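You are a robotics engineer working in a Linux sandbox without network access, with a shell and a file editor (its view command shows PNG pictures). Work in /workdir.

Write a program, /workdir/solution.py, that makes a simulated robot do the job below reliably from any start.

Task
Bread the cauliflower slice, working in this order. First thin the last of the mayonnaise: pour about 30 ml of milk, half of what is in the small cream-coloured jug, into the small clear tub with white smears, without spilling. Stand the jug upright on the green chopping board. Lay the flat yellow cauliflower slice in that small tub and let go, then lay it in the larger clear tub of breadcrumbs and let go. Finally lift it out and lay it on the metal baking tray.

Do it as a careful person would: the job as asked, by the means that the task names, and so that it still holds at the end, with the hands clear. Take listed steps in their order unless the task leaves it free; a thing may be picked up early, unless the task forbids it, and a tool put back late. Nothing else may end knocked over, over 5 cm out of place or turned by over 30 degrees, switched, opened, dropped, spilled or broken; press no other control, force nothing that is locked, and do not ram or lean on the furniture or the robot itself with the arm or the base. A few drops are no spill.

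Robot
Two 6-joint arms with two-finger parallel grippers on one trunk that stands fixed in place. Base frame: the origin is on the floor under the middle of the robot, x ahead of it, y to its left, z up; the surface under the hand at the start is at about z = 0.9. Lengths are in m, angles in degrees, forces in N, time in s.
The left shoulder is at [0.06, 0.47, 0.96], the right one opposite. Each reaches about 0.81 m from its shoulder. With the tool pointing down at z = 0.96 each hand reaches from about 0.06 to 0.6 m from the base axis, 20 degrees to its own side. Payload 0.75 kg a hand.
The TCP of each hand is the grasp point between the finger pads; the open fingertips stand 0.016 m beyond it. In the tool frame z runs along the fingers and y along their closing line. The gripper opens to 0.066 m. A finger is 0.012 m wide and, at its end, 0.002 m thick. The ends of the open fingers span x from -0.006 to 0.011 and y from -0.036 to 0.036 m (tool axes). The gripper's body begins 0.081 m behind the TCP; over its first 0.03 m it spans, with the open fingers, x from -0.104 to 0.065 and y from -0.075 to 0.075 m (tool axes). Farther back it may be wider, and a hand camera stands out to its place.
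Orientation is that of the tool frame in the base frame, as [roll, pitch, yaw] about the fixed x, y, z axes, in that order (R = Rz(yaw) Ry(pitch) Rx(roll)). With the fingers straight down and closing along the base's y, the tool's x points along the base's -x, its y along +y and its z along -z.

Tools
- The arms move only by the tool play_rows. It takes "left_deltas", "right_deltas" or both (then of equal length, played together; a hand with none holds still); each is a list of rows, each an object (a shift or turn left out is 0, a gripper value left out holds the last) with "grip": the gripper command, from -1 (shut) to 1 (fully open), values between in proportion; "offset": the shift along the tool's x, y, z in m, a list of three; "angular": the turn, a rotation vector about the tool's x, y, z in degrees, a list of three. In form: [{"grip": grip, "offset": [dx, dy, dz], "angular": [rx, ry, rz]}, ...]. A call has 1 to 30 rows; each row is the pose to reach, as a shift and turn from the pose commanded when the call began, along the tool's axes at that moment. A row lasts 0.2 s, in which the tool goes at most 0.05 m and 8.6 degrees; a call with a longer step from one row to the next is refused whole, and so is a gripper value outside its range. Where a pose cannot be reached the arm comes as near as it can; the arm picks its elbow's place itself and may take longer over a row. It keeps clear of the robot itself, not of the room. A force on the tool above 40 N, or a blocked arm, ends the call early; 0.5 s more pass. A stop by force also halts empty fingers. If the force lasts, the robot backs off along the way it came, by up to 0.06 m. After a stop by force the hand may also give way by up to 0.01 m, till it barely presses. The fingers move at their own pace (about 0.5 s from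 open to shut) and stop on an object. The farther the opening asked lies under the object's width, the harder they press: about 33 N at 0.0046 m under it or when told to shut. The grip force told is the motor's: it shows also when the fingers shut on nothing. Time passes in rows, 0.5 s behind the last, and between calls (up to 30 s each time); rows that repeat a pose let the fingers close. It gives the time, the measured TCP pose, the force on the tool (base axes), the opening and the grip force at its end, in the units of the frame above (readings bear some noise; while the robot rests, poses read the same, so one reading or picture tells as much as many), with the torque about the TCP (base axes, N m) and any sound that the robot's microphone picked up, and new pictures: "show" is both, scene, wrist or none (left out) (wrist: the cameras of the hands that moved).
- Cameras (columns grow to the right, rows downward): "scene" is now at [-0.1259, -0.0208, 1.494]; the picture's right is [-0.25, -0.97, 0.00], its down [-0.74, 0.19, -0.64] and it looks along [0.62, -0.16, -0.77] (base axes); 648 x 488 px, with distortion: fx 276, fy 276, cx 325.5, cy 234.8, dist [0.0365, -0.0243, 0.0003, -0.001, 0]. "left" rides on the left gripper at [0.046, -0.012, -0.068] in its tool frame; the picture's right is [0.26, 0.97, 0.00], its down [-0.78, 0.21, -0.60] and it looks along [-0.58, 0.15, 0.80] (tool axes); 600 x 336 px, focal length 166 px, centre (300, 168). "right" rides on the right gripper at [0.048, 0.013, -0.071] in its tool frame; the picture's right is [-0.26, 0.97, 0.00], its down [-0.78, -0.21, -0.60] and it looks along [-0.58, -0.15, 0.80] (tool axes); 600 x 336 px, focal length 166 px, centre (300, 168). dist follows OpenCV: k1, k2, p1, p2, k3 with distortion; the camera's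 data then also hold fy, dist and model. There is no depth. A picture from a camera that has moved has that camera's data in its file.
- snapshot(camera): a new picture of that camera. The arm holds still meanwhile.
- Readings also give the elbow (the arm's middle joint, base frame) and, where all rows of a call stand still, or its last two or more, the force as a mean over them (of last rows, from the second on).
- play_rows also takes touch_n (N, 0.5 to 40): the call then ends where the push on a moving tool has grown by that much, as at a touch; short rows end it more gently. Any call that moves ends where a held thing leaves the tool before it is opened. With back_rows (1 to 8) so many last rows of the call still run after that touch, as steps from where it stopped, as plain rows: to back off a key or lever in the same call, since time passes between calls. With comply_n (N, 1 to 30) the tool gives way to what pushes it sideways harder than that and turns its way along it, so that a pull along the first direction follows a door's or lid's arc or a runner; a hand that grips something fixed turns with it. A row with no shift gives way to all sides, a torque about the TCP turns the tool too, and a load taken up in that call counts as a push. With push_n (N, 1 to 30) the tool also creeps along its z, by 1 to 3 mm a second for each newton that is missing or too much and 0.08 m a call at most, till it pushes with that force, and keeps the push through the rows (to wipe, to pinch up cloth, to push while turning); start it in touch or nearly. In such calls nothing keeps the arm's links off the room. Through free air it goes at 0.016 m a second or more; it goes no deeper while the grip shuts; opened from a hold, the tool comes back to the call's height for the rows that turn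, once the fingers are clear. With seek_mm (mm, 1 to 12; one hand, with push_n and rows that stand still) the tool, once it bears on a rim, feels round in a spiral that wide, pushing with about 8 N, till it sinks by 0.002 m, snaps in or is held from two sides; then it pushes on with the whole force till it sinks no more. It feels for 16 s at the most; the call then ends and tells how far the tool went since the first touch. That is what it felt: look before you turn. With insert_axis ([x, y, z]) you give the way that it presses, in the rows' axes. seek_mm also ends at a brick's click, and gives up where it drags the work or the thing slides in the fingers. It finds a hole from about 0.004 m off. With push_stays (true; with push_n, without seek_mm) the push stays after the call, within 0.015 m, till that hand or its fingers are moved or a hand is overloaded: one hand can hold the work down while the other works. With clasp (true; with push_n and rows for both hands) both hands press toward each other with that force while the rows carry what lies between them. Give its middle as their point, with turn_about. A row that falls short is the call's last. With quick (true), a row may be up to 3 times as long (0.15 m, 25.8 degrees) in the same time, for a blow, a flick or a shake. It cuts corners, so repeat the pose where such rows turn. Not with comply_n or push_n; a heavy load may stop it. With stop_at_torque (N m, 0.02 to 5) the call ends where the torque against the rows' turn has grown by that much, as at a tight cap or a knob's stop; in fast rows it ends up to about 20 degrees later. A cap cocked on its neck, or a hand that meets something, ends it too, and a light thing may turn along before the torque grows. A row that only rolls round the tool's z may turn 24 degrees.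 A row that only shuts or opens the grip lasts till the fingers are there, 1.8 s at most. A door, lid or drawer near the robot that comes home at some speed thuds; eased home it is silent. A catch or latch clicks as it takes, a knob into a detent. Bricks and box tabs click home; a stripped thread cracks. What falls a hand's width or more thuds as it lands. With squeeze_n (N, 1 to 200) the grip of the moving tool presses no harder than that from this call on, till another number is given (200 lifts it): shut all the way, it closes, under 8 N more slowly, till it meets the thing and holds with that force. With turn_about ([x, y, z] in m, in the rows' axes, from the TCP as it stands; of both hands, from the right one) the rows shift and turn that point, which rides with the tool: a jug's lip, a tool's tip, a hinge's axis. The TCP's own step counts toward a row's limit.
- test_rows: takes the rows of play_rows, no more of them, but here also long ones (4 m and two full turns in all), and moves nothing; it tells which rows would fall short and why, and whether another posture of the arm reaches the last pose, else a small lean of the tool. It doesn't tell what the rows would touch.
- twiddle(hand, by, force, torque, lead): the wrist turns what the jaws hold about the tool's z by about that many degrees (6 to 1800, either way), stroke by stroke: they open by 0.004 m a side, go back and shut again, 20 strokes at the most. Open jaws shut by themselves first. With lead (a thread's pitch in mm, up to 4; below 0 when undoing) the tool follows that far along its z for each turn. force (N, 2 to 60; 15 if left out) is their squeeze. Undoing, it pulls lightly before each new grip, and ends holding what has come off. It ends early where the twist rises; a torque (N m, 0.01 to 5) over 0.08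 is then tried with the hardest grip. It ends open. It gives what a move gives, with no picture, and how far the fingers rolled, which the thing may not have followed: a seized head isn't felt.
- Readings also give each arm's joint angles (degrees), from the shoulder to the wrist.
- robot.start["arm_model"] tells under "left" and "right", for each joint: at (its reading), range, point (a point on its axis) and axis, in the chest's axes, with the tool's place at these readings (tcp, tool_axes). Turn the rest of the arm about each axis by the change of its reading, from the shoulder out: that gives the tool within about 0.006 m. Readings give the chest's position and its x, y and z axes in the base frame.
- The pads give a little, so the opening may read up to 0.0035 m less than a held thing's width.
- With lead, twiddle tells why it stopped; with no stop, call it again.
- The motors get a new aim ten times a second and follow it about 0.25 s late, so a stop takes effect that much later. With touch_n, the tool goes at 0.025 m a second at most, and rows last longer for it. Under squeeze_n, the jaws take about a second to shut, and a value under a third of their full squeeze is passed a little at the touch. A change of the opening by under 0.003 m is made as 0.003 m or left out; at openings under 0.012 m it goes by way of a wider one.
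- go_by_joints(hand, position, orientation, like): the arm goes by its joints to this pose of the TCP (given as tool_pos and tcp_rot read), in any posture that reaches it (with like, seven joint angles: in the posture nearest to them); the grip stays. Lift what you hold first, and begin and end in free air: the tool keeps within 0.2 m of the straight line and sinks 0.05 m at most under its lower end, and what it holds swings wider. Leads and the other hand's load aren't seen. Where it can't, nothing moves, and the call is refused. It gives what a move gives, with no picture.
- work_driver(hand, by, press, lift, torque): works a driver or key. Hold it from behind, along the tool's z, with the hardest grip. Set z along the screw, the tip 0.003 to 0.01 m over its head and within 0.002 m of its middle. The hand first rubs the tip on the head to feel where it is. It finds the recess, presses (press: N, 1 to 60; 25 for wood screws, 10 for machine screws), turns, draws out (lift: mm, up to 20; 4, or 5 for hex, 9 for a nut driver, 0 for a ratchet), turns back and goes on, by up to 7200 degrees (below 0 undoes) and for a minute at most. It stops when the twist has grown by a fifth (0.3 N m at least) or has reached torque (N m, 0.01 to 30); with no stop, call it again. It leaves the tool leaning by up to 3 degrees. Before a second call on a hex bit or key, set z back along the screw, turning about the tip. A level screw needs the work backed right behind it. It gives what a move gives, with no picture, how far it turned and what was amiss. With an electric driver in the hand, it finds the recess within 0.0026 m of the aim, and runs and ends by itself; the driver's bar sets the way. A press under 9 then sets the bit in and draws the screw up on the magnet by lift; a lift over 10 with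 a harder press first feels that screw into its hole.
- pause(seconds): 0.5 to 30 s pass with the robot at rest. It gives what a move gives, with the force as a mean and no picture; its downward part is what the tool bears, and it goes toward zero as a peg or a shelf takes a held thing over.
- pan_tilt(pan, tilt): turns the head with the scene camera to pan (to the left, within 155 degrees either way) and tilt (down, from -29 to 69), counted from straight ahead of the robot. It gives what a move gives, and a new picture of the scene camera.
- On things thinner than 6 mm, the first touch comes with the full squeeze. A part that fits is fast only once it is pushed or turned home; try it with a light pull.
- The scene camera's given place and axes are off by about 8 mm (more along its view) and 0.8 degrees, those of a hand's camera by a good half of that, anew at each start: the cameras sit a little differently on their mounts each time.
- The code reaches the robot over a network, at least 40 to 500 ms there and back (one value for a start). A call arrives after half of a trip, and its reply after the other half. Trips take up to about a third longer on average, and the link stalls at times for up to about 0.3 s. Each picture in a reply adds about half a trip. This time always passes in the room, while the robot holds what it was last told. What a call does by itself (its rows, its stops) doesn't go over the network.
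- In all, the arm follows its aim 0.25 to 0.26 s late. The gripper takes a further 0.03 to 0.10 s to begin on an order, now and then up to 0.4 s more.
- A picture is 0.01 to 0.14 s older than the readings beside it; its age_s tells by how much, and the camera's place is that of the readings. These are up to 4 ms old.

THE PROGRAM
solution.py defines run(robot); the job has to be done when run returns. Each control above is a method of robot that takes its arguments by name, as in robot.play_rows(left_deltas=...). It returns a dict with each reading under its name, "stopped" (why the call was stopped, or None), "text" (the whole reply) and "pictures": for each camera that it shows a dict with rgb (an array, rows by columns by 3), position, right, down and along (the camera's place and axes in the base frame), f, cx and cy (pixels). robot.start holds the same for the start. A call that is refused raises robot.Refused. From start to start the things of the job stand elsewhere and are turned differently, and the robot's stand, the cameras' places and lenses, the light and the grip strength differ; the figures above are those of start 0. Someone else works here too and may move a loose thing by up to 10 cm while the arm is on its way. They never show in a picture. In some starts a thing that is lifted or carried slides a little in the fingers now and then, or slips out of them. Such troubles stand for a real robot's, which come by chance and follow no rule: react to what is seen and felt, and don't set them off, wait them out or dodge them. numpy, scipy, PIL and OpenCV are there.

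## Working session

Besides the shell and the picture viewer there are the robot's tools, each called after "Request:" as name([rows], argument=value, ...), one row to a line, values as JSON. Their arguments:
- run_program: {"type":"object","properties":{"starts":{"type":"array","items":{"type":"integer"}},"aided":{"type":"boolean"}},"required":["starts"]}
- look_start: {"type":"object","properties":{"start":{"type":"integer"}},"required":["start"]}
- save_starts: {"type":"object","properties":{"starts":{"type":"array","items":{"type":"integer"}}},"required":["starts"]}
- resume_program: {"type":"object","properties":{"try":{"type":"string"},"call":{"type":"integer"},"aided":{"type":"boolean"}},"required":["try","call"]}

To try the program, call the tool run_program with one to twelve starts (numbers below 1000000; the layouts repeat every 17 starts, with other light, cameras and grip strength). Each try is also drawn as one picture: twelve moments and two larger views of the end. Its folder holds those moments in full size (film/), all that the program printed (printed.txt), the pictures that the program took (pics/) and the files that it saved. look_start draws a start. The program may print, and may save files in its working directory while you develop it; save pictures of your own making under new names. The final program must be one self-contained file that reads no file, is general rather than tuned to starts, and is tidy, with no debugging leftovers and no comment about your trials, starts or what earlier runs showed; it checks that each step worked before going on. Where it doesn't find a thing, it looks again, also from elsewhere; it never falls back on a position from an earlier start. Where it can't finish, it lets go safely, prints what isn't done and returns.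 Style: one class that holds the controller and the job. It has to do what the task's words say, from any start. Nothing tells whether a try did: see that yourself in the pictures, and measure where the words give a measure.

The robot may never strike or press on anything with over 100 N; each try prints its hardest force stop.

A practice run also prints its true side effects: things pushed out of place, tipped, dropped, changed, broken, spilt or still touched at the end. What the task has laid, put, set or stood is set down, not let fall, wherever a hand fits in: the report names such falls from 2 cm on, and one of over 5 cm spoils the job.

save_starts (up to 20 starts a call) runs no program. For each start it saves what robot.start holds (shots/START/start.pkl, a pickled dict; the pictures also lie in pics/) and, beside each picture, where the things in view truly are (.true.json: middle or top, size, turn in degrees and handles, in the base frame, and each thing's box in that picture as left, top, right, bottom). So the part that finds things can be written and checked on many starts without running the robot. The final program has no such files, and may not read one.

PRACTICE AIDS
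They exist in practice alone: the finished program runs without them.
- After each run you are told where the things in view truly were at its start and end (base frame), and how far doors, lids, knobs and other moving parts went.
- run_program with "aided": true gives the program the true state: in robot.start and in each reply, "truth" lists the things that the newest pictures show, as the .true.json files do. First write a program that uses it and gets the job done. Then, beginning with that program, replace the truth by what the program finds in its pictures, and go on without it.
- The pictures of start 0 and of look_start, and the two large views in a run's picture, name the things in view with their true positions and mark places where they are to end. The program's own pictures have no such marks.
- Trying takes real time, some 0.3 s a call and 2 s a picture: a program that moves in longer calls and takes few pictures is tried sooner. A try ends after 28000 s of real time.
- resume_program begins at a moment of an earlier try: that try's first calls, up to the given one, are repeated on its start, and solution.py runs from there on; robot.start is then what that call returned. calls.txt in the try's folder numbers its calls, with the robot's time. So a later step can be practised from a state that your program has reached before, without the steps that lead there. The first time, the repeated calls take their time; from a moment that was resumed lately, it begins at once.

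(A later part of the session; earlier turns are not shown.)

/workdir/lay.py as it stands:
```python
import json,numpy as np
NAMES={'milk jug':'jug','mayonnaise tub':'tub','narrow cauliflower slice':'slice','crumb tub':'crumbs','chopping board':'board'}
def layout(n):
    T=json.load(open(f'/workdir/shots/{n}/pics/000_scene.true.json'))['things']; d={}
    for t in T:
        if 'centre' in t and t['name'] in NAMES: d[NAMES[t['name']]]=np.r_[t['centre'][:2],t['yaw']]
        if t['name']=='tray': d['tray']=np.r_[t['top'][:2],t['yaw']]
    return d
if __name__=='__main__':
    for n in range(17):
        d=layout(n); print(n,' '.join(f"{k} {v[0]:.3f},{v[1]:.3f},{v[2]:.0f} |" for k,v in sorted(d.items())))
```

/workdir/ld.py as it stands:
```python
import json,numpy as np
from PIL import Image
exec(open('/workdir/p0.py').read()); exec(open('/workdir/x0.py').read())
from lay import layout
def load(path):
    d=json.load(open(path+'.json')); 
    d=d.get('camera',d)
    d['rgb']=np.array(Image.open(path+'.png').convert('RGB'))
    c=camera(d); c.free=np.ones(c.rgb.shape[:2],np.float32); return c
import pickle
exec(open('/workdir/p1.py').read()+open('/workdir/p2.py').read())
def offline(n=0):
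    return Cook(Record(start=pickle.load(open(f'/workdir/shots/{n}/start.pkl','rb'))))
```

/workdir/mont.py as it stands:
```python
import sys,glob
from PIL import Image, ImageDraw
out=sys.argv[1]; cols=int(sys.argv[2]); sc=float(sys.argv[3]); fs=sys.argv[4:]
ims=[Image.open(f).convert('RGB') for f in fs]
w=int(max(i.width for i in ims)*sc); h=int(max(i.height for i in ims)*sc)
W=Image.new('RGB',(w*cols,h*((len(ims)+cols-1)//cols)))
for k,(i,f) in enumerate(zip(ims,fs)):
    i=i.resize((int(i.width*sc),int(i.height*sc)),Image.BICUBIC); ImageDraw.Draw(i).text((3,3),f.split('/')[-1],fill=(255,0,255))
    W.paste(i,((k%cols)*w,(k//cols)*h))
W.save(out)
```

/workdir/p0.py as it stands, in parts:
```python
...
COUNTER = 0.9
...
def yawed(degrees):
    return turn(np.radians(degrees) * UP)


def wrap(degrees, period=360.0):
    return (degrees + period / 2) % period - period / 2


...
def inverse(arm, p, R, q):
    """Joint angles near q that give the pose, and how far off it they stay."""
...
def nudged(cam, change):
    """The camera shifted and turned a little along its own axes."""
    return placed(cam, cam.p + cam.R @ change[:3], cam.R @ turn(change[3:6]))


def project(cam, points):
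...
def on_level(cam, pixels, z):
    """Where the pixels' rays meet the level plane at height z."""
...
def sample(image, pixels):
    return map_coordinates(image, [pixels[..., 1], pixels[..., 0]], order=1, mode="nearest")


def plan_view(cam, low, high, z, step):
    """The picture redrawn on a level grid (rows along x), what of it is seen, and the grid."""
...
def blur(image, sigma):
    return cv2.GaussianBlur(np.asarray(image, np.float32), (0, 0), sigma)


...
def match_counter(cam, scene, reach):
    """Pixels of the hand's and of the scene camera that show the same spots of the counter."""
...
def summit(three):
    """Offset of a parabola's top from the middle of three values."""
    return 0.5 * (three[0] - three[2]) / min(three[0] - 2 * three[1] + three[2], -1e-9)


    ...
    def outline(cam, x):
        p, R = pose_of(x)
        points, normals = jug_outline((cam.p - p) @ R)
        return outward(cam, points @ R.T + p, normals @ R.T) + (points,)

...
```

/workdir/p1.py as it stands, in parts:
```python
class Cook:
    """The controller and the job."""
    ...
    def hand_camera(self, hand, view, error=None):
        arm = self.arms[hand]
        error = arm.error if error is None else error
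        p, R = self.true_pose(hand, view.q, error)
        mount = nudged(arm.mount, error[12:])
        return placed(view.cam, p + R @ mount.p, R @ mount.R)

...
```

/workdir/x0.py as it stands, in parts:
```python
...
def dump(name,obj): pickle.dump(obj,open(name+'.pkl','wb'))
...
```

Request:
run_program(starts=[32,33,34,35,36,37], aided=true)

```text
start 32: the program crashed; ended at 38 s after 12 calls; force stops 0; side effects: none; picture: runs/017_start32/film.png
truly, at the start (base frame, m): milk jug middle [0.518, -0.04, 0.95], turned 0.0 degrees; mayonnaise tub middle [0.421, -0.179, 0.92], turned 171.0 degrees; chopping board top [0.373, 0.325, 0.907], turned -164.0 degrees; narrow cauliflower slice middle [0.283, 0.017, 0.908], turned 148.0 degrees; mayo tub top [0.421, -0.179, 0.904], turned 171.0 degrees; crumb tub top [0.373, -0.466, 0.904], turned 91.0 degrees; tray top [0.67, -0.25, 0.904], turned -90.0 degrees; chopping board middle [0.373, 0.325, 0.903], turned -164.0 degrees; crumb tub middle [0.373, -0.466, 0.926], turned 91.0 degrees; top right drawer unit drawer middle [0.459, -0.4, 0.781], slid to 0.0 (shut 0.0, open 0.475)
truly, at the end (base frame, m): milk jug middle [0.518, -0.04, 0.95], turned 0.0 degrees; mayonnaise tub middle [0.421, -0.179, 0.92], turned 171.0 degrees; chopping board top [0.373, 0.325, 0.907], turned -164.0 degrees; narrow cauliflower slice middle [0.283, 0.017, 0.908], turned 148.0 degrees; mayo tub top [0.421, -0.179, 0.904], turned 171.0 degrees; crumb tub top [0.373, -0.466, 0.904], turned 91.0 degrees; crumb tub middle [0.373, -0.466, 0.926], turned 91.0 degrees; chopping board middle [0.373, 0.325, 0.903], turned -164.0 degrees; kitchen scale tare button middle [0.534, 0.855, 0.919], slid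 to -0.0 (shut 0.0, open 0.002); baking tray middle [0.67, -0.25, 0.909], turned -90.0 degrees
truly, parts that move: top right drawer unit drawer slides from 0 (shut) to 475 (open) mm: 0 at the start, 0 to 0 on the way, 0 at the end; kitchen scale tare button slides from 0 (shut) to 2 (open) mm: -0 at the start, -0 to -0 on the way, -0 at the end
Traceback (most recent call last):
  File "solution.py", line 661, in run
    c.swing(h,c.solve(h,np.array(p),tool_axes(az,pitch),c.joints(h) if seed is None else np.array(seed))); c.look(h); errs.append((c.arms[h].error.copy(),c.scene_error.copy()))
    ~~~~~~~^^^^^^^^^^^^^^^^^^^^^^^^^^^^^^^^^^^^^^^^^^^^^^^^^^^^^^^^^^^^^^^^^^^^^^^^^^^^^^^^^^^^^^^^^^^^^^
  File "solution.py", line 483, in swing
    self.now = self.robot.go_by_joints(
               ~~~~~~~~~~~~~~~~~~~~~~~^
Refused: it found no way there; nothing moved

start 33: the program ran to its end; ended at 50 s after 16 calls; force stops 0; side effects: none; picture: runs/017_start33/film.png
truly, at the start (base frame, m): milk jug middle [0.518, -0.09, 0.95], turned 0.0 degrees; mayonnaise tub middle [0.376, -0.236, 0.92], turned -10.0 degrees; chopping board top [0.403, 0.25, 0.907], turned 99.0 degrees; narrow cauliflower slice middle [0.388, -0.055, 0.908], turned -74.0 degrees; mayo tub top [0.376, -0.236, 0.904], turned -10.0 degrees; crumb tub top [0.354, -0.568, 0.904], turned -91.0 degrees; tray top [0.67, -0.3, 0.904], turned -90.0 degrees; chopping board middle [0.403, 0.25, 0.903], turned 99.0 degrees; crumb tub middle [0.354, -0.568, 0.926], turned -91.0 degrees
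truly, at the end (base frame, m): milk jug middle [0.518, -0.09, 0.95], turned 0.0 degrees; mayonnaise tub middle [0.376, -0.236, 0.92], turned -10.0 degrees; chopping board top [0.403, 0.25, 0.907], turned 99.0 degrees; narrow cauliflower slice middle [0.388, -0.055, 0.908], turned -74.0 degrees; mayo tub top [0.376, -0.236, 0.904], turned -10.0 degrees; crumb tub top [0.354, -0.568, 0.904], turned -91.0 degrees; tray top [0.67, -0.3, 0.904], turned -90.0 degrees; herb jar lid middle [0.73, 0.0, 1.028], turned -90.0 degrees; herb jar middle [0.73, 0.0, 0.967], turned -90.0 degrees; baking tray middle [0.67, -0.3, 0.909], turned -90.0 degrees; chopping board middle [0.403, 0.25, 0.903], turned 99.0 degrees; kitchen scale tare button middle [0.534, 0.805, 0.919], slid to -0.0 (shut 0.0, open 0.002)
truly, parts that move: kitchen scale tare button slides from 0 (shut) to 2 (open) mm: -0 at the start, -0 to -0 on the way, -0 at the end; top right drawer unit drawer slides from 0 (shut) to 475 (open) mm: 0 at the start, 0 to 0 on the way, 0 at the end
('calib', 6, 43, 4, array([ 0. ,  0.1,  0.3, -2.8, -0.6, -1.8]), array([ 0.2,  0.4,  1.3,  0.6,  0.3, -0.4,  4.2, -0.5, -5.9]), array([ 3.1, -0.8, -2.7]), np.float64(0.43))

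start 34: the program ran to its end; ended at 49 s after 16 calls; force stops 0; side effects: none; picture: runs/017_start34/film.png
truly, at the start (base frame, m): milk jug middle [0.518, -0.04, 0.95], turned 0.0 degrees; mayonnaise tub middle [0.42, -0.17, 0.92], turned -90.0 degrees; chopping board top [0.388, 0.211, 0.907], turned 16.0 degrees; narrow cauliflower slice middle [0.3, -0.01, 0.908], turned 67.0 degrees; mayo tub top [0.42, -0.17, 0.904], turned -90.0 degrees; crumb tub top [0.336, -0.48, 0.904], turned -87.0 degrees; tray top [0.67, -0.25, 0.904], turned -90.0 degrees; crumb tub middle [0.336, -0.48, 0.926], turned -87.0 degrees; chopping board middle [0.388, 0.211, 0.903], turned 16.0 degrees; top right drawer unit drawer middle [0.459, -0.4, 0.781], slid to 0.0 (shut 0.0, open 0.475); baking tray middle [0.67, -0.25, 0.909], turned -90.0 degrees
truly, at the end (base frame, m): milk jug middle [0.518, -0.04, 0.95], turned 0.0 degrees; mayonnaise tub middle [0.42, -0.17, 0.92], turned -90.0 degrees; chopping board top [0.388, 0.211, 0.907], turned 16.0 degrees; narrow cauliflower slice middle [0.3, -0.01, 0.908], turned 67.0 degrees; mayo tub top [0.42, -0.17, 0.904], turned -90.0 degrees; crumb tub top [0.336, -0.48, 0.904], turned -87.0 degrees; baking tray middle [0.67, -0.25, 0.909], turned -90.0 degrees; chopping board middle [0.388, 0.211, 0.903], turned 16.0 degrees; herb jar lid middle [0.73, 0.05, 1.028], turned -90.0 degrees; herb jar middle [0.73, 0.05, 0.967], turned -90.0 degrees; crumb tub middle [0.336, -0.48, 0.926], turned -87.0 degrees; kitchen scale tare button middle [0.534, 0.855, 0.919], slid to -0.0 (shut 0.0, open 0.002); top right drawer unit drawer middle [0.459, -0.4, 0.781], slid to 0.0 (shut 0.0, open 0.475)
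truly, parts that move: top right drawer unit drawer slides from 0 (shut) to 475 (open) mm: 0 at the start, 0 to 0 on the way, 0 at the end; kitchen scale tare button slides from 0 (shut) to 2 (open) mm: -0 at the start, -0 to -0 on the way, -0 at the end
('calib', 4, 50, 4, array([ 1.4,  1.3, -1.6, -3.1, -0.4,  0.1]), array([-0.1,  0. , -0. ,  0.9,  0.4, -2.2,  1.3,  2.6, -1.4]), array([-0.1, -6.1, -5. ]), np.float64(0.37))

start 35: the program ran to its end; ended at 52 s after 16 calls; force stops 0; side effects: none; picture: runs/017_start35/film.png
truly, at the start (base frame, m): milk jug middle [0.518, -0.09, 0.95], turned 0.0 degrees; mayonnaise tub middle [0.388, -0.246, 0.92], turned -84.0 degrees; chopping board top [0.404, 0.243, 0.907], turned -79.0 degrees; narrow cauliflower slice middle [0.386, -0.063, 0.908], turned -120.0 degrees; mayo tub top [0.388, -0.246, 0.904], turned -84.0 degrees; crumb tub top [0.362, -0.522, 0.904], turned -123.0 degrees; tray top [0.67, -0.3, 0.904], turned -90.0 degrees; crumb tub middle [0.362, -0.522, 0.926], turned -123.0 degrees; chopping board middle [0.404, 0.243, 0.903], turned -79.0 degrees; top right drawer unit drawer middle [0.459, -0.45, 0.781], slid to 0.0 (shut 0.0, open 0.475); baking tray middle [0.67, -0.3, 0.909], turned -90.0 degrees
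truly, at the end (base frame, m): milk jug middle [0.518, -0.09, 0.95], turned 0.0 degrees; mayonnaise tub middle [0.388, -0.246, 0.92], turned -84.0 degrees; chopping board top [0.404, 0.243, 0.907], turned -79.0 degrees; narrow cauliflower slice middle [0.386, -0.063, 0.908], turned -120.0 degrees; mayo tub top [0.388, -0.246, 0.904], turned -84.0 degrees; crumb tub top [0.362, -0.522, 0.904], turned -123.0 degrees; tray top [0.67, -0.3, 0.904], turned -90.0 degrees; herb jar lid middle [0.73, 0.0, 1.028], turned -90.0 degrees; herb jar middle [0.73, 0.0, 0.967], turned -90.0 degrees; chopping board middle [0.404, 0.243, 0.903], turned -79.0 degrees; baking tray middle [0.67, -0.3, 0.909], turned -90.0 degrees; kitchen scale tare button middle [0.534, 0.805, 0.919], slid to -0.0 (shut 0.0, open 0.002); topping canister lid middle [0.827, 0.029, 1.011], turned -70.0 degrees
truly, parts that move: top right drawer unit drawer slides from 0 (shut) to 475 (open) mm: 0 at the start, 0 to 0 on the way, 0 at the end; kitchen scale tare button slides from 0 (shut) to 2 (open) mm: -0 at the start, -0 to -0 on the way, -0 at the end
('calib', 4, 70, 4, array([-0.1, -1.9,  2.3,  1.1, -2.4, -2.1]), array([  1.1,  -0.7,  -8. ,  -1. ,  -4. ,  -5.8,  -1.8,  -1.4, -12.1]), array([ -4.4,   4.3, -20.2]), np.float64(0.7))

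start 36: the program ran to its end; ended at 48 s after 16 calls; force stops 0; side effects: none; picture: runs/017_start36/film.png
truly, at the start (base frame, m): milk jug middle [0.518, -0.14, 0.95], turned 0.0 degrees; mayonnaise tub middle [0.42, -0.27, 0.92], turned -90.0 degrees; chopping board top [0.42, 0.222, 0.907], turned -140.0 degrees; narrow cauliflower slice middle [0.354, -0.041, 0.908], turned -116.0 degrees; mayo tub top [0.42, -0.27, 0.904], turned -90.0 degrees; crumb tub top [0.323, -0.532, 0.904], turned 1.0 degrees; tray top [0.67, -0.35, 0.904], turned -90.0 degrees; crumb tub middle [0.323, -0.532, 0.926], turned 1.0 degrees; chopping board middle [0.42, 0.222, 0.903], turned -140.0 degrees
truly, at the end (base frame, m): milk jug middle [0.518, -0.14, 0.95], turned 0.0 degrees; mayonnaise tub middle [0.42, -0.27, 0.92], turned -90.0 degrees; chopping board top [0.42, 0.222, 0.907], turned -140.0 degrees; narrow cauliflower slice middle [0.354, -0.041, 0.908], turned -116.0 degrees; mayo tub top [0.42, -0.27, 0.904], turned -90.0 degrees; crumb tub top [0.323, -0.532, 0.904], turned 1.0 degrees; tray top [0.67, -0.35, 0.904], turned -90.0 degrees; herb jar lid middle [0.73, -0.05, 1.028], turned -90.0 degrees; herb jar middle [0.73, -0.05, 0.967], turned -90.0 degrees; chopping board middle [0.42, 0.222, 0.903], turned -140.0 degrees; baking tray middle [0.67, -0.35, 0.909], turned -90.0 degrees; topping canister lid middle [0.827, -0.021, 1.011], turned -70.0 degrees
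truly, parts that move: top right drawer unit drawer slides from 0 (shut) to 475 (open) mm: 0 at the start, 0 to 0 on the way, 0 at the end
('calib', 4, 64, 4, array([-1.1,  0.7, -0.7,  1.5,  0.9, -1.1]), array([ 0.3, -0.4,  0.7,  1.5,  0.2, -0.2,  1.4,  2.5, -1.9]), array([ -2.4,  -2.6, -10.2]), np.float64(0.48))

start 37: the program ran to its end; ended at 50 s after 16 calls; force stops 0; side effects: none; picture: runs/017_start37/film.png
truly, at the start (base frame, m): milk jug middle [0.518, -0.04, 0.95], turned 0.0 degrees; mayonnaise tub middle [0.301, -0.177, 0.92], turned 111.0 degrees; chopping board top [0.348, 0.293, 0.907], turned 178.0 degrees; narrow cauliflower slice middle [0.278, 0.003, 0.908], turned -2.0 degrees; mayo tub top [0.301, -0.177, 0.904], turned 111.0 degrees; crumb tub top [0.354, -0.407, 0.904], turned -88.0 degrees; tray top [0.67, -0.25, 0.904], turned -90.0 degrees; crumb tub middle [0.354, -0.407, 0.926], turned -88.0 degrees; chopping board middle [0.348, 0.293, 0.903], turned 178.0 degrees; top right drawer unit drawer middle [0.459, -0.4, 0.781], slid to 0.0 (shut 0.0, open 0.475); baking tray middle [0.67, -0.25, 0.909], turned -90.0 degrees
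truly, at the end (base frame, m): milk jug middle [0.518, -0.04, 0.95], turned 0.0 degrees; mayonnaise tub middle [0.301, -0.177, 0.92], turned 111.0 degrees; chopping board top [0.348, 0.293, 0.907], turned 178.0 degrees; narrow cauliflower slice middle [0.278, 0.003, 0.908], turned -2.0 degrees; mayo tub top [0.301, -0.177, 0.904], turned 111.0 degrees; crumb tub top [0.354, -0.407, 0.904], turned -88.0 degrees; crumb tub middle [0.354, -0.407, 0.926], turned -88.0 degrees; baking tray middle [0.67, -0.25, 0.909], turned -90.0 degrees; herb jar lid middle [0.73, 0.05, 1.028], turned -90.0 degrees; herb jar middle [0.73, 0.05, 0.967], turned -90.0 degrees; chopping board middle [0.348, 0.293, 0.903], turned 178.0 degrees; top right drawer unit drawer middle [0.459, -0.4, 0.781], slid to 0.0 (shut 0.0, open 0.475)
truly, parts that move: top right drawer unit drawer slides from 0 (shut) to 475 (open) mm: 0 at the start, 0 to 0 on the way, 0 at the end
('calib', 4, 72, 4, array([-0.2, -0.8,  0.9,  0.9, -0.4, -3.4]), array([-0.2,  0.1, -3.1, -0.6, -0.6, -2.2, -1.3,  3.3,  3.3]), array([0.2, 0.4, 3.2]), np.float64(0.46))
```

```bash
cd /workdir && cat > t11.py <<'E'
from ld import *
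ims=[]
for s in range(33,38):
    d=pickle.load(open(f'runs/017_start{s}/data.pkl','rb'))
    print(s)
    for w in d['log']:
        if w[0]=='calib': print('  ',*w[1:])
E
python t11.py; python mont.py v/m.png 3 0.9 runs/017_start35/pics/0{05,07,09,11,13,15}_right.png 2>&1 | tail -1; ls runs/017_start35/pics | tr '\n' ' '
```

```text
33
   1 61 1 [ 1.   0.3 -0.4 -2.2 -0.5 -0.6] [ 0.2  0.  -0.  -0.1  0.  -0.   4.1 -1.7 -3.5] [ 0.5  1.5 -0.2] 1.03
   1 68 1 [ 1.4  0.2  0.3 -2.7 -0.4 -0.7] [-0.1  0.  -0.1  0.   0.   0.1  4.1 -0.5 -6.1] [ 0.3 -0.6  0. ] 0.41
   1 71 1 [ 1.4  0.1  0.3 -2.7 -0.4 -0.7] [-0.1  0.  -0.1  0.   0.   0.1  4.1 -0.5 -6.1] [ 0.2 -0.5  0.1] 0.41
   2 69 2 [ 0.2 -0.5  0.8 -2.7 -0.3 -1.6] [ 0.2  0.6 -0.2  0.3 -0.6  0.3  4.1 -0.8 -5.8] [ 5.1 -0.1 -1.7] 0.42
   2 68 2 [ 0.2 -0.3  0.6 -2.7 -0.3 -1.7] [ 0.2  0.5 -0.1  0.5 -0.3  0.2  4.2 -0.8 -5.8] [ 4.6 -0.5 -1.7] 0.42
   3 61 3 [ 0.2 -0.2  0.1 -2.8 -0.1 -1.7] [ 0.2  0.5 -0.5  0.5  0.   1.3  4.2 -0.6 -5.8] [ 3.9 -0.1 -1.7] 0.47
   3 79 3 [ 0.2 -0.2  0.1 -2.8 -0.1 -1.6] [ 0.2  0.4 -0.5  0.5  0.   1.5  4.1 -0.6 -5.8] [ 3.6  0.1 -1.7] 0.46
   4 72 4 [ 0.1 -0.1  0.5 -2.8 -0.7 -1.8] [ 0.2  0.4  0.6  0.7 -0.  -0.9  4.2 -0.6 -5.9] [ 3.7 -0.5 -2.3] 0.45
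   4 71 4 [ 0.1 -0.1  0.5 -2.8 -0.6 -1.8] [ 0.2  0.4  0.5  0.7  0.  -0.8  4.2 -0.6 -5.9] [ 3.7 -0.6 -2.3] 0.45
   5 54 4 [ 0.  -0.   0.4 -2.8 -0.6 -1.8] [ 0.2  0.5  0.   0.6  0.1 -1.3  4.2 -0.5 -5.9] [ 3.7 -1.2 -2.4] 0.43
   6 43 4 [ 0.   0.1  0.3 -2.8 -0.6 -1.8] [ 0.2  0.4  1.3  0.6  0.3 -0.4  4.2 -0.5 -5.9] [ 3.1 -0.8 -2.7] 0.43
34
   1 79 1 [ 1.5 -0.1  0.  -3.3 -0.5  0.3] [-0.1  0.3 -0.1  0.   0.1  0.1  1.   2.7 -1.5] [ 2.  -1.6 -0.1] 0.29
   1 67 1 [ 1.6 -0.1  0.  -3.2 -0.5  0.4] [-0.1  0.3 -0.1  0.   0.2  0.1  1.   2.7 -1.5] [ 2.3 -2.1 -0.6] 0.26
   1 70 1 [ 1.4 -0.2 -0.1 -3.7 -0.   0.2] [-0.   0.3  0.   0.   0.1 -0.   1.   2.7 -1.5] [ 1.8 -0.7  0.2] 0.29
   2 70 2 [ 1.4  0.8 -1.2 -3.1 -0.5  0.2] [-0.2  0.3 -0.6  0.6  0.7  0.6  1.   2.8 -1.4] [ 1.6 -5.3 -2.3] 0.39
   2 72 2 [ 1.4  0.9 -1.4 -3.1 -0.5  0.1] [-0.2  0.2 -0.7  0.5  0.8  0.6  1.   2.8 -1.4] [ 1.5 -5.6 -2.5] 0.39
   3 68 3 [ 1.5  1.5 -2.5 -3.1  0.4  0.1] [-0.1 -0.1 -1.1  0.9  0.9  0.7  1.3  2.5 -1.4] [-0.5 -5.4 -4.2] 0.37
   3 68 3 [ 1.4  1.5 -2.6 -3.1  0.4  0.1] [-0.1 -0.1 -1.1  0.9  0.9  0.8  1.3  2.5 -1.4] [-0.5 -5.5 -4.3] 0.38
   4 52 4 [ 1.4  1.2 -1.2 -3.  -0.6  0.1] [-0.1  0.1  0.1  0.9  0.3 -2.6  1.3  2.6 -1.4] [ 0.4 -6.  -4.8] 0.38
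   4 50 4 [ 1.4  1.3 -1.6 -3.1 -0.4  0.1] [-0.1  0.  -0.   0.9  0.4 -2.2  1.3  2.6 -1.4] [-0.1 -6.1 -5. ] 0.37
35
   1 74 1 [ 0.2  1.1  0.7  1.3 -2.7 -2.3] [  0.1  -0.4  -0.4  -0.1  -0.2   0.4  -1.9  -1.6 -15.1] [-3.   0.3 -1.1] 0.97
   1 65 1 [ 0.3  0.8  0.6  1.3 -2.7 -2.3] [ -0.   -0.3  -0.3  -0.   -0.1   0.3  -1.5  -2.2 -11.9] [-2.2  0.1 -0.3] 0.36
   1 64 1 [ 0.2  0.8  0.6  1.2 -2.6 -2.4] [  0.   -0.3  -0.3  -0.   -0.1   0.3  -1.5  -2.2 -11.9] [-2.3  0.3 -0.3] 0.35
   2 73 2 [-0.4 -2.4  5.1  1.4 -4.3 -2.8] [  0.5   0.6   0.4  -0.1  -1.5  -0.3  -1.2  -2.  -11.8] [5.2 9.4 2.2] 0.56
   2 70 2 [-0.4 -2.3  5.   1.4 -4.3 -2.8] [  0.5   0.5   0.4   0.1  -1.4  -0.3  -1.1  -2.  -11.8] [4.9 9.3 2.2] 0.56
   3 78 3 [-0.6 -0.4 -0.7  1.1 -0.8 -2.9] [  0.9  -0.8  -3.7  -1.1  -3.    2.6  -1.3  -1.5 -12. ] [ -5.5   2.4 -19.7] 0.63
   3 64 3 [-0.6 -0.5 -0.5  1.1 -0.9 -2.9] [  0.9  -0.8  -3.3  -1.1  -3.    2.4  -1.3  -1.5 -12. ] [ -5.5   2.4 -20.2] 0.64
   4 68 4 [-0.2 -1.9  2.1  1.1 -2.3 -2.2] [  1.1  -0.7  -8.5  -1.1  -3.9  -5.6  -1.7  -1.4 -12.1] [ -4.4   4.2 -19.8] 0.7
   4 70 4 [-0.1 -1.9  2.3  1.1 -2.4 -2.1] [  1.1  -0.7  -8.   -1.   -4.   -5.8  -1.8  -1.4 -12.1] [ -4.4   4.3 -20.2] 0.7
36
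   1 77 1 [-0.6  0.3  0.2  1.9 -0.1 -0.6] [ 0.  -0.2 -0.  -0.  -0.1  0.   1.5  2.2 -1.7] [-1.5  1.6  1.1] 0.28
   1 65 1 [-0.6  0.2  0.3  1.9  0.1 -0.6] [-0.  -0.2 -0.  -0.  -0.1  0.   1.5  2.2 -1.7] [-1.6  1.4  1.1] 0.28
   1 66 1 [-0.6  0.2  0.2  1.9  0.  -0.7] [ 0.  -0.2 -0.  -0.  -0.1  0.   1.5  2.2 -1.7] [-1.7  1.6  1.1] 0.28
   2 68 2 [-2.3  0.6 -0.1  1.4 -0.2 -2.4] [-0.2  0.4  0.4  0.5  4.2 -0.5  1.4  2.9 -1.9] [ 3.  -1.9  0.7] 0.47
   2 66 2 [-2.3  0.5 -0.1  1.4 -0.2 -2.4] [-0.1  0.4  0.3  0.4  4.1 -0.4  1.4  2.9 -1.9] [ 2.8 -1.7  0.3] 0.47
   3 70 3 [-1.6  1.3 -0.7  1.6  0.1 -1.8] [ 0.1 -0.5  0.5  2.   0.8 -7.   1.7  2.5 -1.8] [ -3.5  -5.  -13. ] 0.48
   3 76 3 [-1.6  1.3 -0.7  1.6  0.1 -1.8] [ 0.1 -0.5  0.5  2.1  0.8 -7.3  1.7  2.5 -1.8] [ -3.6  -5.  -13.2] 0.49
   4 63 4 [-1.1  0.7 -0.7  1.5  0.8 -1.1] [ 0.3 -0.4  0.8  1.5  0.2 -0.4  1.4  2.5 -1.9] [ -2.5  -2.7 -10.4] 0.48
   4 64 4 [-1.1  0.7 -0.7  1.5  0.9 -1.1] [ 0.3 -0.4  0.7  1.5  0.2 -0.2  1.4  2.5 -1.9] [ -2.4  -2.6 -10.2] 0.48
37
   1 77 1 [ 1.1 -0.3  0.4  0.7  0.  -1.7] [-0.2 -0.2 -0.1  0.1 -0.1  0.1 -1.5  3.5  3.4] [-1.4 -1.1  0.3] 0.66
   1 77 1 [ 0.3 -0.2  0.4  0.6 -0.1 -3. ] [-0.1 -0.4 -0.1  0.1 -0.2  0.1 -1.3  3.2  3.3] [-3.3  0.9  1.7] 0.3
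   1 72 1 [-0.  -0.1  0.1  0.3 -0.1 -3.3] [ 0.  -0.5 -0.  -0.  -0.2  0.  -1.3  3.2  3.3] [-3.9  2.8  1.9] 0.31
   2 60 2 [ 0.4 -1.5  2.2  1.  -0.7 -2.8] [-0.2 -0.  -0.1 -1.2 -2.3  0.2 -1.2  3.1  3.5] [-0.2  1.6  3.8] 0.51
   2 79 2 [ 0.4 -1.6  2.3  1.1 -0.6 -2.7] [-0.1  0.  -0.1 -1.2 -2.4  0.2 -1.2  3.1  3.5] [-0.   1.6  3.4] 0.49
   3 61 3 [-0.2 -0.9  1.1  1.  -0.5 -3.4] [-0.3  0.2 -0.7 -0.9 -0.8  1.1 -1.3  3.3  3.5] [ 1.1 -0.1  3.3] 0.48
   3 65 3 [ 0.1 -0.9  0.9  0.9 -0.1 -3.1] [-0.2  0.  -1.3 -1.  -0.7  1.4 -1.2  3.3  3.5] [-0.2  1.   3.9] 0.45
   4 78 4 [-0.2 -0.8  1.1  0.9 -0.5 -3.4] [-0.2  0.1 -2.8 -0.7 -0.6 -2.6 -1.3  3.3  3.4] [0.2 0.3 3.1] 0.46
   4 72 4 [-0.2 -0.8  0.9  0.9 -0.4 -3.4] [-0.2  0.1 -3.1 -0.6 -0.6 -2.2 -1.3  3.3  3.3] [0.2 0.4 3.2] 0.46
FileNotFoundError: [Errno 2] No such file or directory: 'runs/017_start35/pics/007_right.png'
000_left.json 000_left.png 000_right.json 000_right.png 000_scene.json 000_scene.png 003_scene.json 003_scene.png 005_right.json 005_right.png 008_right.json 008_right.png 011_right.json 011_right.png 014_right.json 014_right.png 017_right.json 017_right.png 019_right.json 019_right.png 020_scene.json 020_scene.png 
```

```bash
cd /workdir && cat > p0b.py <<'E'


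# ---------------------------------------------------------------- finding things

BOARD = Record(size=(0.15, 0.1), power=12, z=COUNTER + 0.007)
TRAY = Record(size=(0.195, 0.135), power=12, z=COUNTER + 0.012)
SLICE = Record(size=(0.059, 0.029), power=3.5, z=COUNTER + 0.012)
SMALL_TUB = Record(size=(0.076, 0.075), power=2.55, z=COUNTER + 0.038)
CRUMB_TUB = Record(size=(0.1005, 0.1074), power=2.55, z=COUNTER + 0.051)
WORK = np.array([[0.12, -0.85], [0.98, 0.62]])


def beyond(shape, offsets):
    """How far points, given in a flat shape's own axes, lie outside its outline."""
    u = np.abs(offsets[..., :2]) / shape.size + 1e-6
    level = (u ** shape.power).sum(-1) ** (1 / shape.power)
    return (level - 1) / np.linalg.norm((u / level[..., None]) ** (shape.power - 1) / shape.size, axis=-1)


def outside(shape, place, points):
    """The same for points in the base frame and the shape at place = (x, y, yaw)."""
    return beyond(shape, (np.asarray(points)[..., :2] - place[:2]) @ yawed(place[2])[:2, :2])


def tones(cam, low, high, z, step):
    """Plan view as lightness, yellowness and redness against the counter's grey."""
    rgb, seen, grid = plan_view(cam, low, high, z, step)
    seen &= sample(cam.free, project(cam, grid)) > 0.5
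    red, green, blue = np.moveaxis(blur(rgb, 0.0015 / step) / cam.grey, 2, 0)
    light = (red + green + blue) / 3 + 0.1
    return Record(light=light, yellow=((red + green) / 2 - blue) / light, red=(red - green) / light,
                  seen=seen, grid=grid, step=step)


def search(plan, evidence, shape, bands, yaws):
    """The place (x, y, yaw) of a shape that scores best, and the score.

    Each band (from, to, weight) along the outline adds its mean evidence times its weight.
    """
    half = int((np.hypot(*shape.size) + max(band[1] for band in bands)) / plan.step) + 1
    offsets = (np.stack(np.mgrid[:2 * half + 1, :2 * half + 1], -1) - half) * plan.step
    padded = np.pad(np.asarray(evidence, np.float32), half)

    def best(yaw):
        distance = outside(shape, (0, 0, yaw), offsets) / plan.step
        template = 0
        for low, high, weight in bands:
            band = np.clip(np.minimum(distance - low / plan.step, high / plan.step - distance) + 0.5, 0, 1)
            template = template + band * weight / band.sum()
        scores = cv2.matchTemplate(padded, template.astype(np.float32), cv2.TM_CCORR)
        i, j = np.add(np.unravel_index(scores[1:-1, 1:-1].argmax(), np.subtract(scores.shape, 2)), 1)
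        shift = np.array([summit(scores[i - 1:i + 2, j]), summit(scores[i, j - 1:j + 2])])
        return np.r_[plan.grid[i, j, :2] + np.clip(shift, -1, 1) * plan.step, yaw], scores[i, j]

    yaw = max(yaws, key=lambda yaw: best(yaw)[1])
    pitch = (yaws[1] - yaws[0]) * 0.7
    return best(yaw + pitch * np.clip(summit([best(yaw + k * pitch)[1] for k in (-1, 0, 1)]), -1, 1))


def ramp(values, low, high):
    return np.clip((values - low) / (high - low), 0, 1)


def see_board(cams, area):
    plan = tones(cams[0], *area, BOARD.z, 0.004)
    green = ramp(plan.yellow, 0.1, 0.2) * ramp(plan.red, 0.09, 0.05) * plan.seen
    place, score = search(plan, green, BOARD, [(-0.06, 0, 1), (0, 0.02, -0.5)], np.arange(0, 180, 6))
    return place, score


def see_tray(cams, area):
    plan = tones(cams[0], *area, TRAY.z, 0.004)
    plain = (plan.light > 0.6) & (plan.light < 1.3) & plan.seen
    rust = ramp(plan.yellow, 0.04, 0.1) * ramp(plan.red, 0.02, 0.05) * plain
    rust = cv2.morphologyEx(rust.astype(np.float32), cv2.MORPH_CLOSE, np.ones((9, 9), np.uint8))
    return search(plan, rust, TRAY, [(-0.08, 0, 1), (0, 0.03, -0.7)], np.arange(0, 180, 6))


def see_slice(cams, area, z=SLICE.z, step=0.002):
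    plan = tones(cams[0], *area, z, step)
    yellow = ramp(plan.yellow, 0.1, 0.3) * plan.seen
    return search(plan, yellow, SLICE, [(-0.02, 0, 1), (0, 0.012, -1)], np.arange(0, 180, 10))


def see_tub(cams, area, shape):
    total = 0
    for cam in cams:
        plan = tones(cam, *area, shape.z, 0.002)
        glint = np.log(plan.light) - 2 * plan.yellow
        total = total + np.clip(glint - cv2.medianBlur(glint.astype(np.float32), 5) * 0 - blur(glint, 4), -0.06, 0.06) / 0.06 * plan.seen
    return search(plan, total, shape, [(-0.008, -0.002, 1), (0.001, 0.007, -0.5), (-0.017, -0.011, -0.5)], np.arange(0, 180, 10))
E
sed -i "s#exec(open('/workdir/p0.py').read())#exec(open('/workdir/p0.py').read()+open('/workdir/p0b.py').read())#" ld.py
cat > t12.py <<'E'
from ld import *
import time
def grey(c):
    rgb,seen,g=plan_view(c,(0.22,-0.6),(0.52,0.5),0.9,0.003); c.grey=np.median(blur(rgb,2)[seen],0); return c
cams=[(s,load(f'runs/016_start{s}/pics/003_scene')) for s in range(20,32)]+[(s,pickle.load(open(f'runs/017_start{s}/data.pkl','rb'))['scene']) for s in range(33,38)]
for s,c in cams:
    c.free=np.ones(c.rgb.shape[:2],np.float32); grey(c); L=layout(s%17)
    if 'board' not in L: L['board']=np.array([.488,.159,2])
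    out=f'{s}'; t=time.time()
    for k,(p,sc),per in (('board',see_board([c],WORK),180),('tray',see_tray([c],WORK),180),('slice',see_slice([c],WORK),180),('tub',see_tub([c],WORK,SMALL_TUB),90),('crumbs',see_tub([c],WORK,CRUMB_TUB),180)):
        e=(p-L[k]); out+=f' | {k} {e[0]*1000:4.0f} {e[1]*1000:4.0f} {wrap(e[2],per):3.0f} s {sc:.2f}'
    print(out,round(time.time()-t,1))
E
python t12.py
```

```text
20 | board  -19    5  -0 s 0.96 | tray  -13    7  -1 s 0.54 | slice  -17    4   1 s 0.85 | tub  -14    3   0 s 1.57 | crumbs  -15    4   2 s 1.31 3.6
21 | board    7   -9  -1 s 0.95 | tray   -7   -5  -2 s 0.43 | slice   -2   -4   2 s 0.81 | tub   -4   -3  -5 s 1.14 | crumbs   -9    6  -3 s 1.06 3.0
22 | board  -11    3   1 s 0.92 | tray   76   36 -26 s 0.34 | slice   -3   11   4 s 0.76 | tub   -2   12  -3 s 1.31 | crumbs    1   16   1 s 1.31 2.9
23 | board  -19   -6   1 s 0.92 | tray  -17    7  -0 s 0.40 | slice  -13   -0   4 s 0.84 | tub  -12    2  -1 s 1.39 | crumbs  -11    6  -1 s 1.29 3.3
24 | board    7   -8  -1 s 0.95 | tray -453 -307  12 s 0.34 | slice   -4   -4   2 s 0.72 | tub   -4   -7  -3 s 1.39 | crumbs  -11   -1  -2 s 1.28 2.8
25 | board    2   -3   0 s 0.95 | tray -448 -358  13 s 0.42 | slice    3   -3   3 s 0.73 | tub    8   -7  -2 s 1.15 | crumbs    8  -13   3 s 0.65 2.7
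26 | board   -8   -9   0 s 0.95 | tray    5   -9  -0 s 0.37 | slice   -6   -4   1 s 0.85 | tub   -3   -6  -1 s 1.28 | crumbs   -2   -7   2 s 1.27 2.7
27 | board   19   -7  -0 s 0.92 | tray   22  -16  -1 s 0.48 | slice   13   -7   4 s 0.73 | tub   16  -10   1 s 1.40 | crumbs   13  -12  -2 s 1.07 2.8
28 | board    2  -12   0 s 0.95 | tray   94    8 -26 s 0.36 | slice    2  -10  -0 s 0.82 | tub    9  -14  -1 s 1.23 | crumbs    9  -19   3 s 0.94 3.0
29 | board   11    9   0 s 0.92 | tray   27   -3   1 s 0.41 | slice   16    4   8 s 0.71 | tub   18   -2  -2 s 0.84 | crumbs   14   -6  -2 s 0.75 3.2
30 | board    8   -6  -2 s 0.95 | tray  111    7 -27 s 0.32 | slice   10   -7   4 s 0.70 | tub   10  -13  -2 s 1.00 | crumbs    6  -18  -2 s 0.87 2.9
31 | board    6    2   1 s 0.90 | tray   17  -10  -1 s 0.44 | slice   -1   -2   0 s 0.79 | tub    6   -8  -2 s 1.07 | crumbs    4  -12  -2 s 0.74 2.9
33 | board    8   -5  -1 s 0.95 | tray   94   13 -26 s 0.33 | slice    6   -4   4 s 0.71 | tub    5   -7  -1 s 1.27 | crumbs   -0   -7   0 s 0.99 3.4
34 | board    2    5   1 s 0.94 | tray -398 -403  12 s 0.37 | slice    0    4   1 s 0.76 | tub    7   -0  -2 s 1.20 | crumbs    8   -3   4 s 0.96 3.0
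35 | board    4   -9  -0 s 0.95 | tray   87   14 -29 s 0.34 | slice    1   -5  -1 s 0.73 | tub    2   -6  -3 s 1.28 | crumbs   -2   -3  -2 s 1.07 3.1
36 | board    5   -2  -1 s 0.94 | tray    4   -8  -1 s 0.35 | slice    2   -2  -0 s 0.74 | tub    1   -6  -0 s 1.19 | crumbs   -3   -5   0 s 1.24 2.6
37 | board   -6   -2  -0 s 0.96 | tray    1    0  -1 s 0.55 | slice   -4   -0   1 s 0.85 | tub   -2   -1  -0 s 1.52 | crumbs   -2    1   1 s 1.31 2.6
```

```bash
cd /workdir && cat > t13.py <<'E'
from ld import *
import glob
seeds=[[9,-4,87,2,106,9],[40,6,76,0,97,-30],[57,22,55,-4,99,46],[48,4,75,12,92,-50],[20,6,77,-154,-82,120],[36,10,79,-148,-66,125]]
out={}
for s in range(33,38):
    d=pickle.load(open(f'runs/017_start{s}/data.pkl','rb')); c=Cook.__new__(Cook); vars(c).update(d['state']); c.note=lambda *w:None
    h='right'; arm=c.arms[h]; files=sorted(glob.glob(f'runs/017_start{s}/pics/0*_right.png'))[1:]
    views=[]
    for k,f in enumerate(files):
        if k<4: views.append(arm.views[k]); continue
        cam=load(f[:-4]); R=cam.R@arm.mount.R.T; p=cam.p-R@arm.mount.p
        v=Record(cam=cam,q=inverse(arm,p,R,seeds[k])[0],opening=.066)
        v.pairs=match_counter(c.hand_camera(h,v),nudged(c.map,c.scene_error),0.03)
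        if v.pairs is not None:
            g=on_level(c.hand_camera(h,v),v.pairs[0],.9)-on_level(nudged(c.map,c.scene_error),v.pairs[1],.9); print(s,k,len(g),(g.mean(0)*1000).round(1),(g.std(0)*1000).round(1))
            views.append(v)
        else: print(s,k,None)
    out[s]=(vars(c),views); c.note=None
dump('cal5',out)
E
python t13.py; python mont.py v/m.png 3 0.9 runs/017_start35/pics/0{05,08,11,14,17,19}_right.png
```

```text
33 4 77 [ 1.3 -1.5  0. ] [0.5 0.5 0. ]
33 5 44 [ 1.2 -0.3  0. ] [0.3 0.4 0. ]
34 4 64 [7.1 2.  0. ] [2.1 1.3 0. ]
34 5 68 [5.3 4.3 0. ] [1.5 1.1 0. ]
35 4 54 [-12.8  -1.1   0. ] [2.8 1.6 0. ]
35 5 74 [-10.9  -7.4   0. ] [1.  1.1 0. ]
36 4 60 [12.3  8.6  0. ] [1.5 2.2 0. ]
36 5 47 [11.3 14.5  0. ] [3.4 2.6 0. ]
37 4 79 [-5.5 -1.5  0. ] [1.2 0.7 0. ]
37 5 57 [-3.7 -4.3  0. ] [0.5 0.7 0. ]
```

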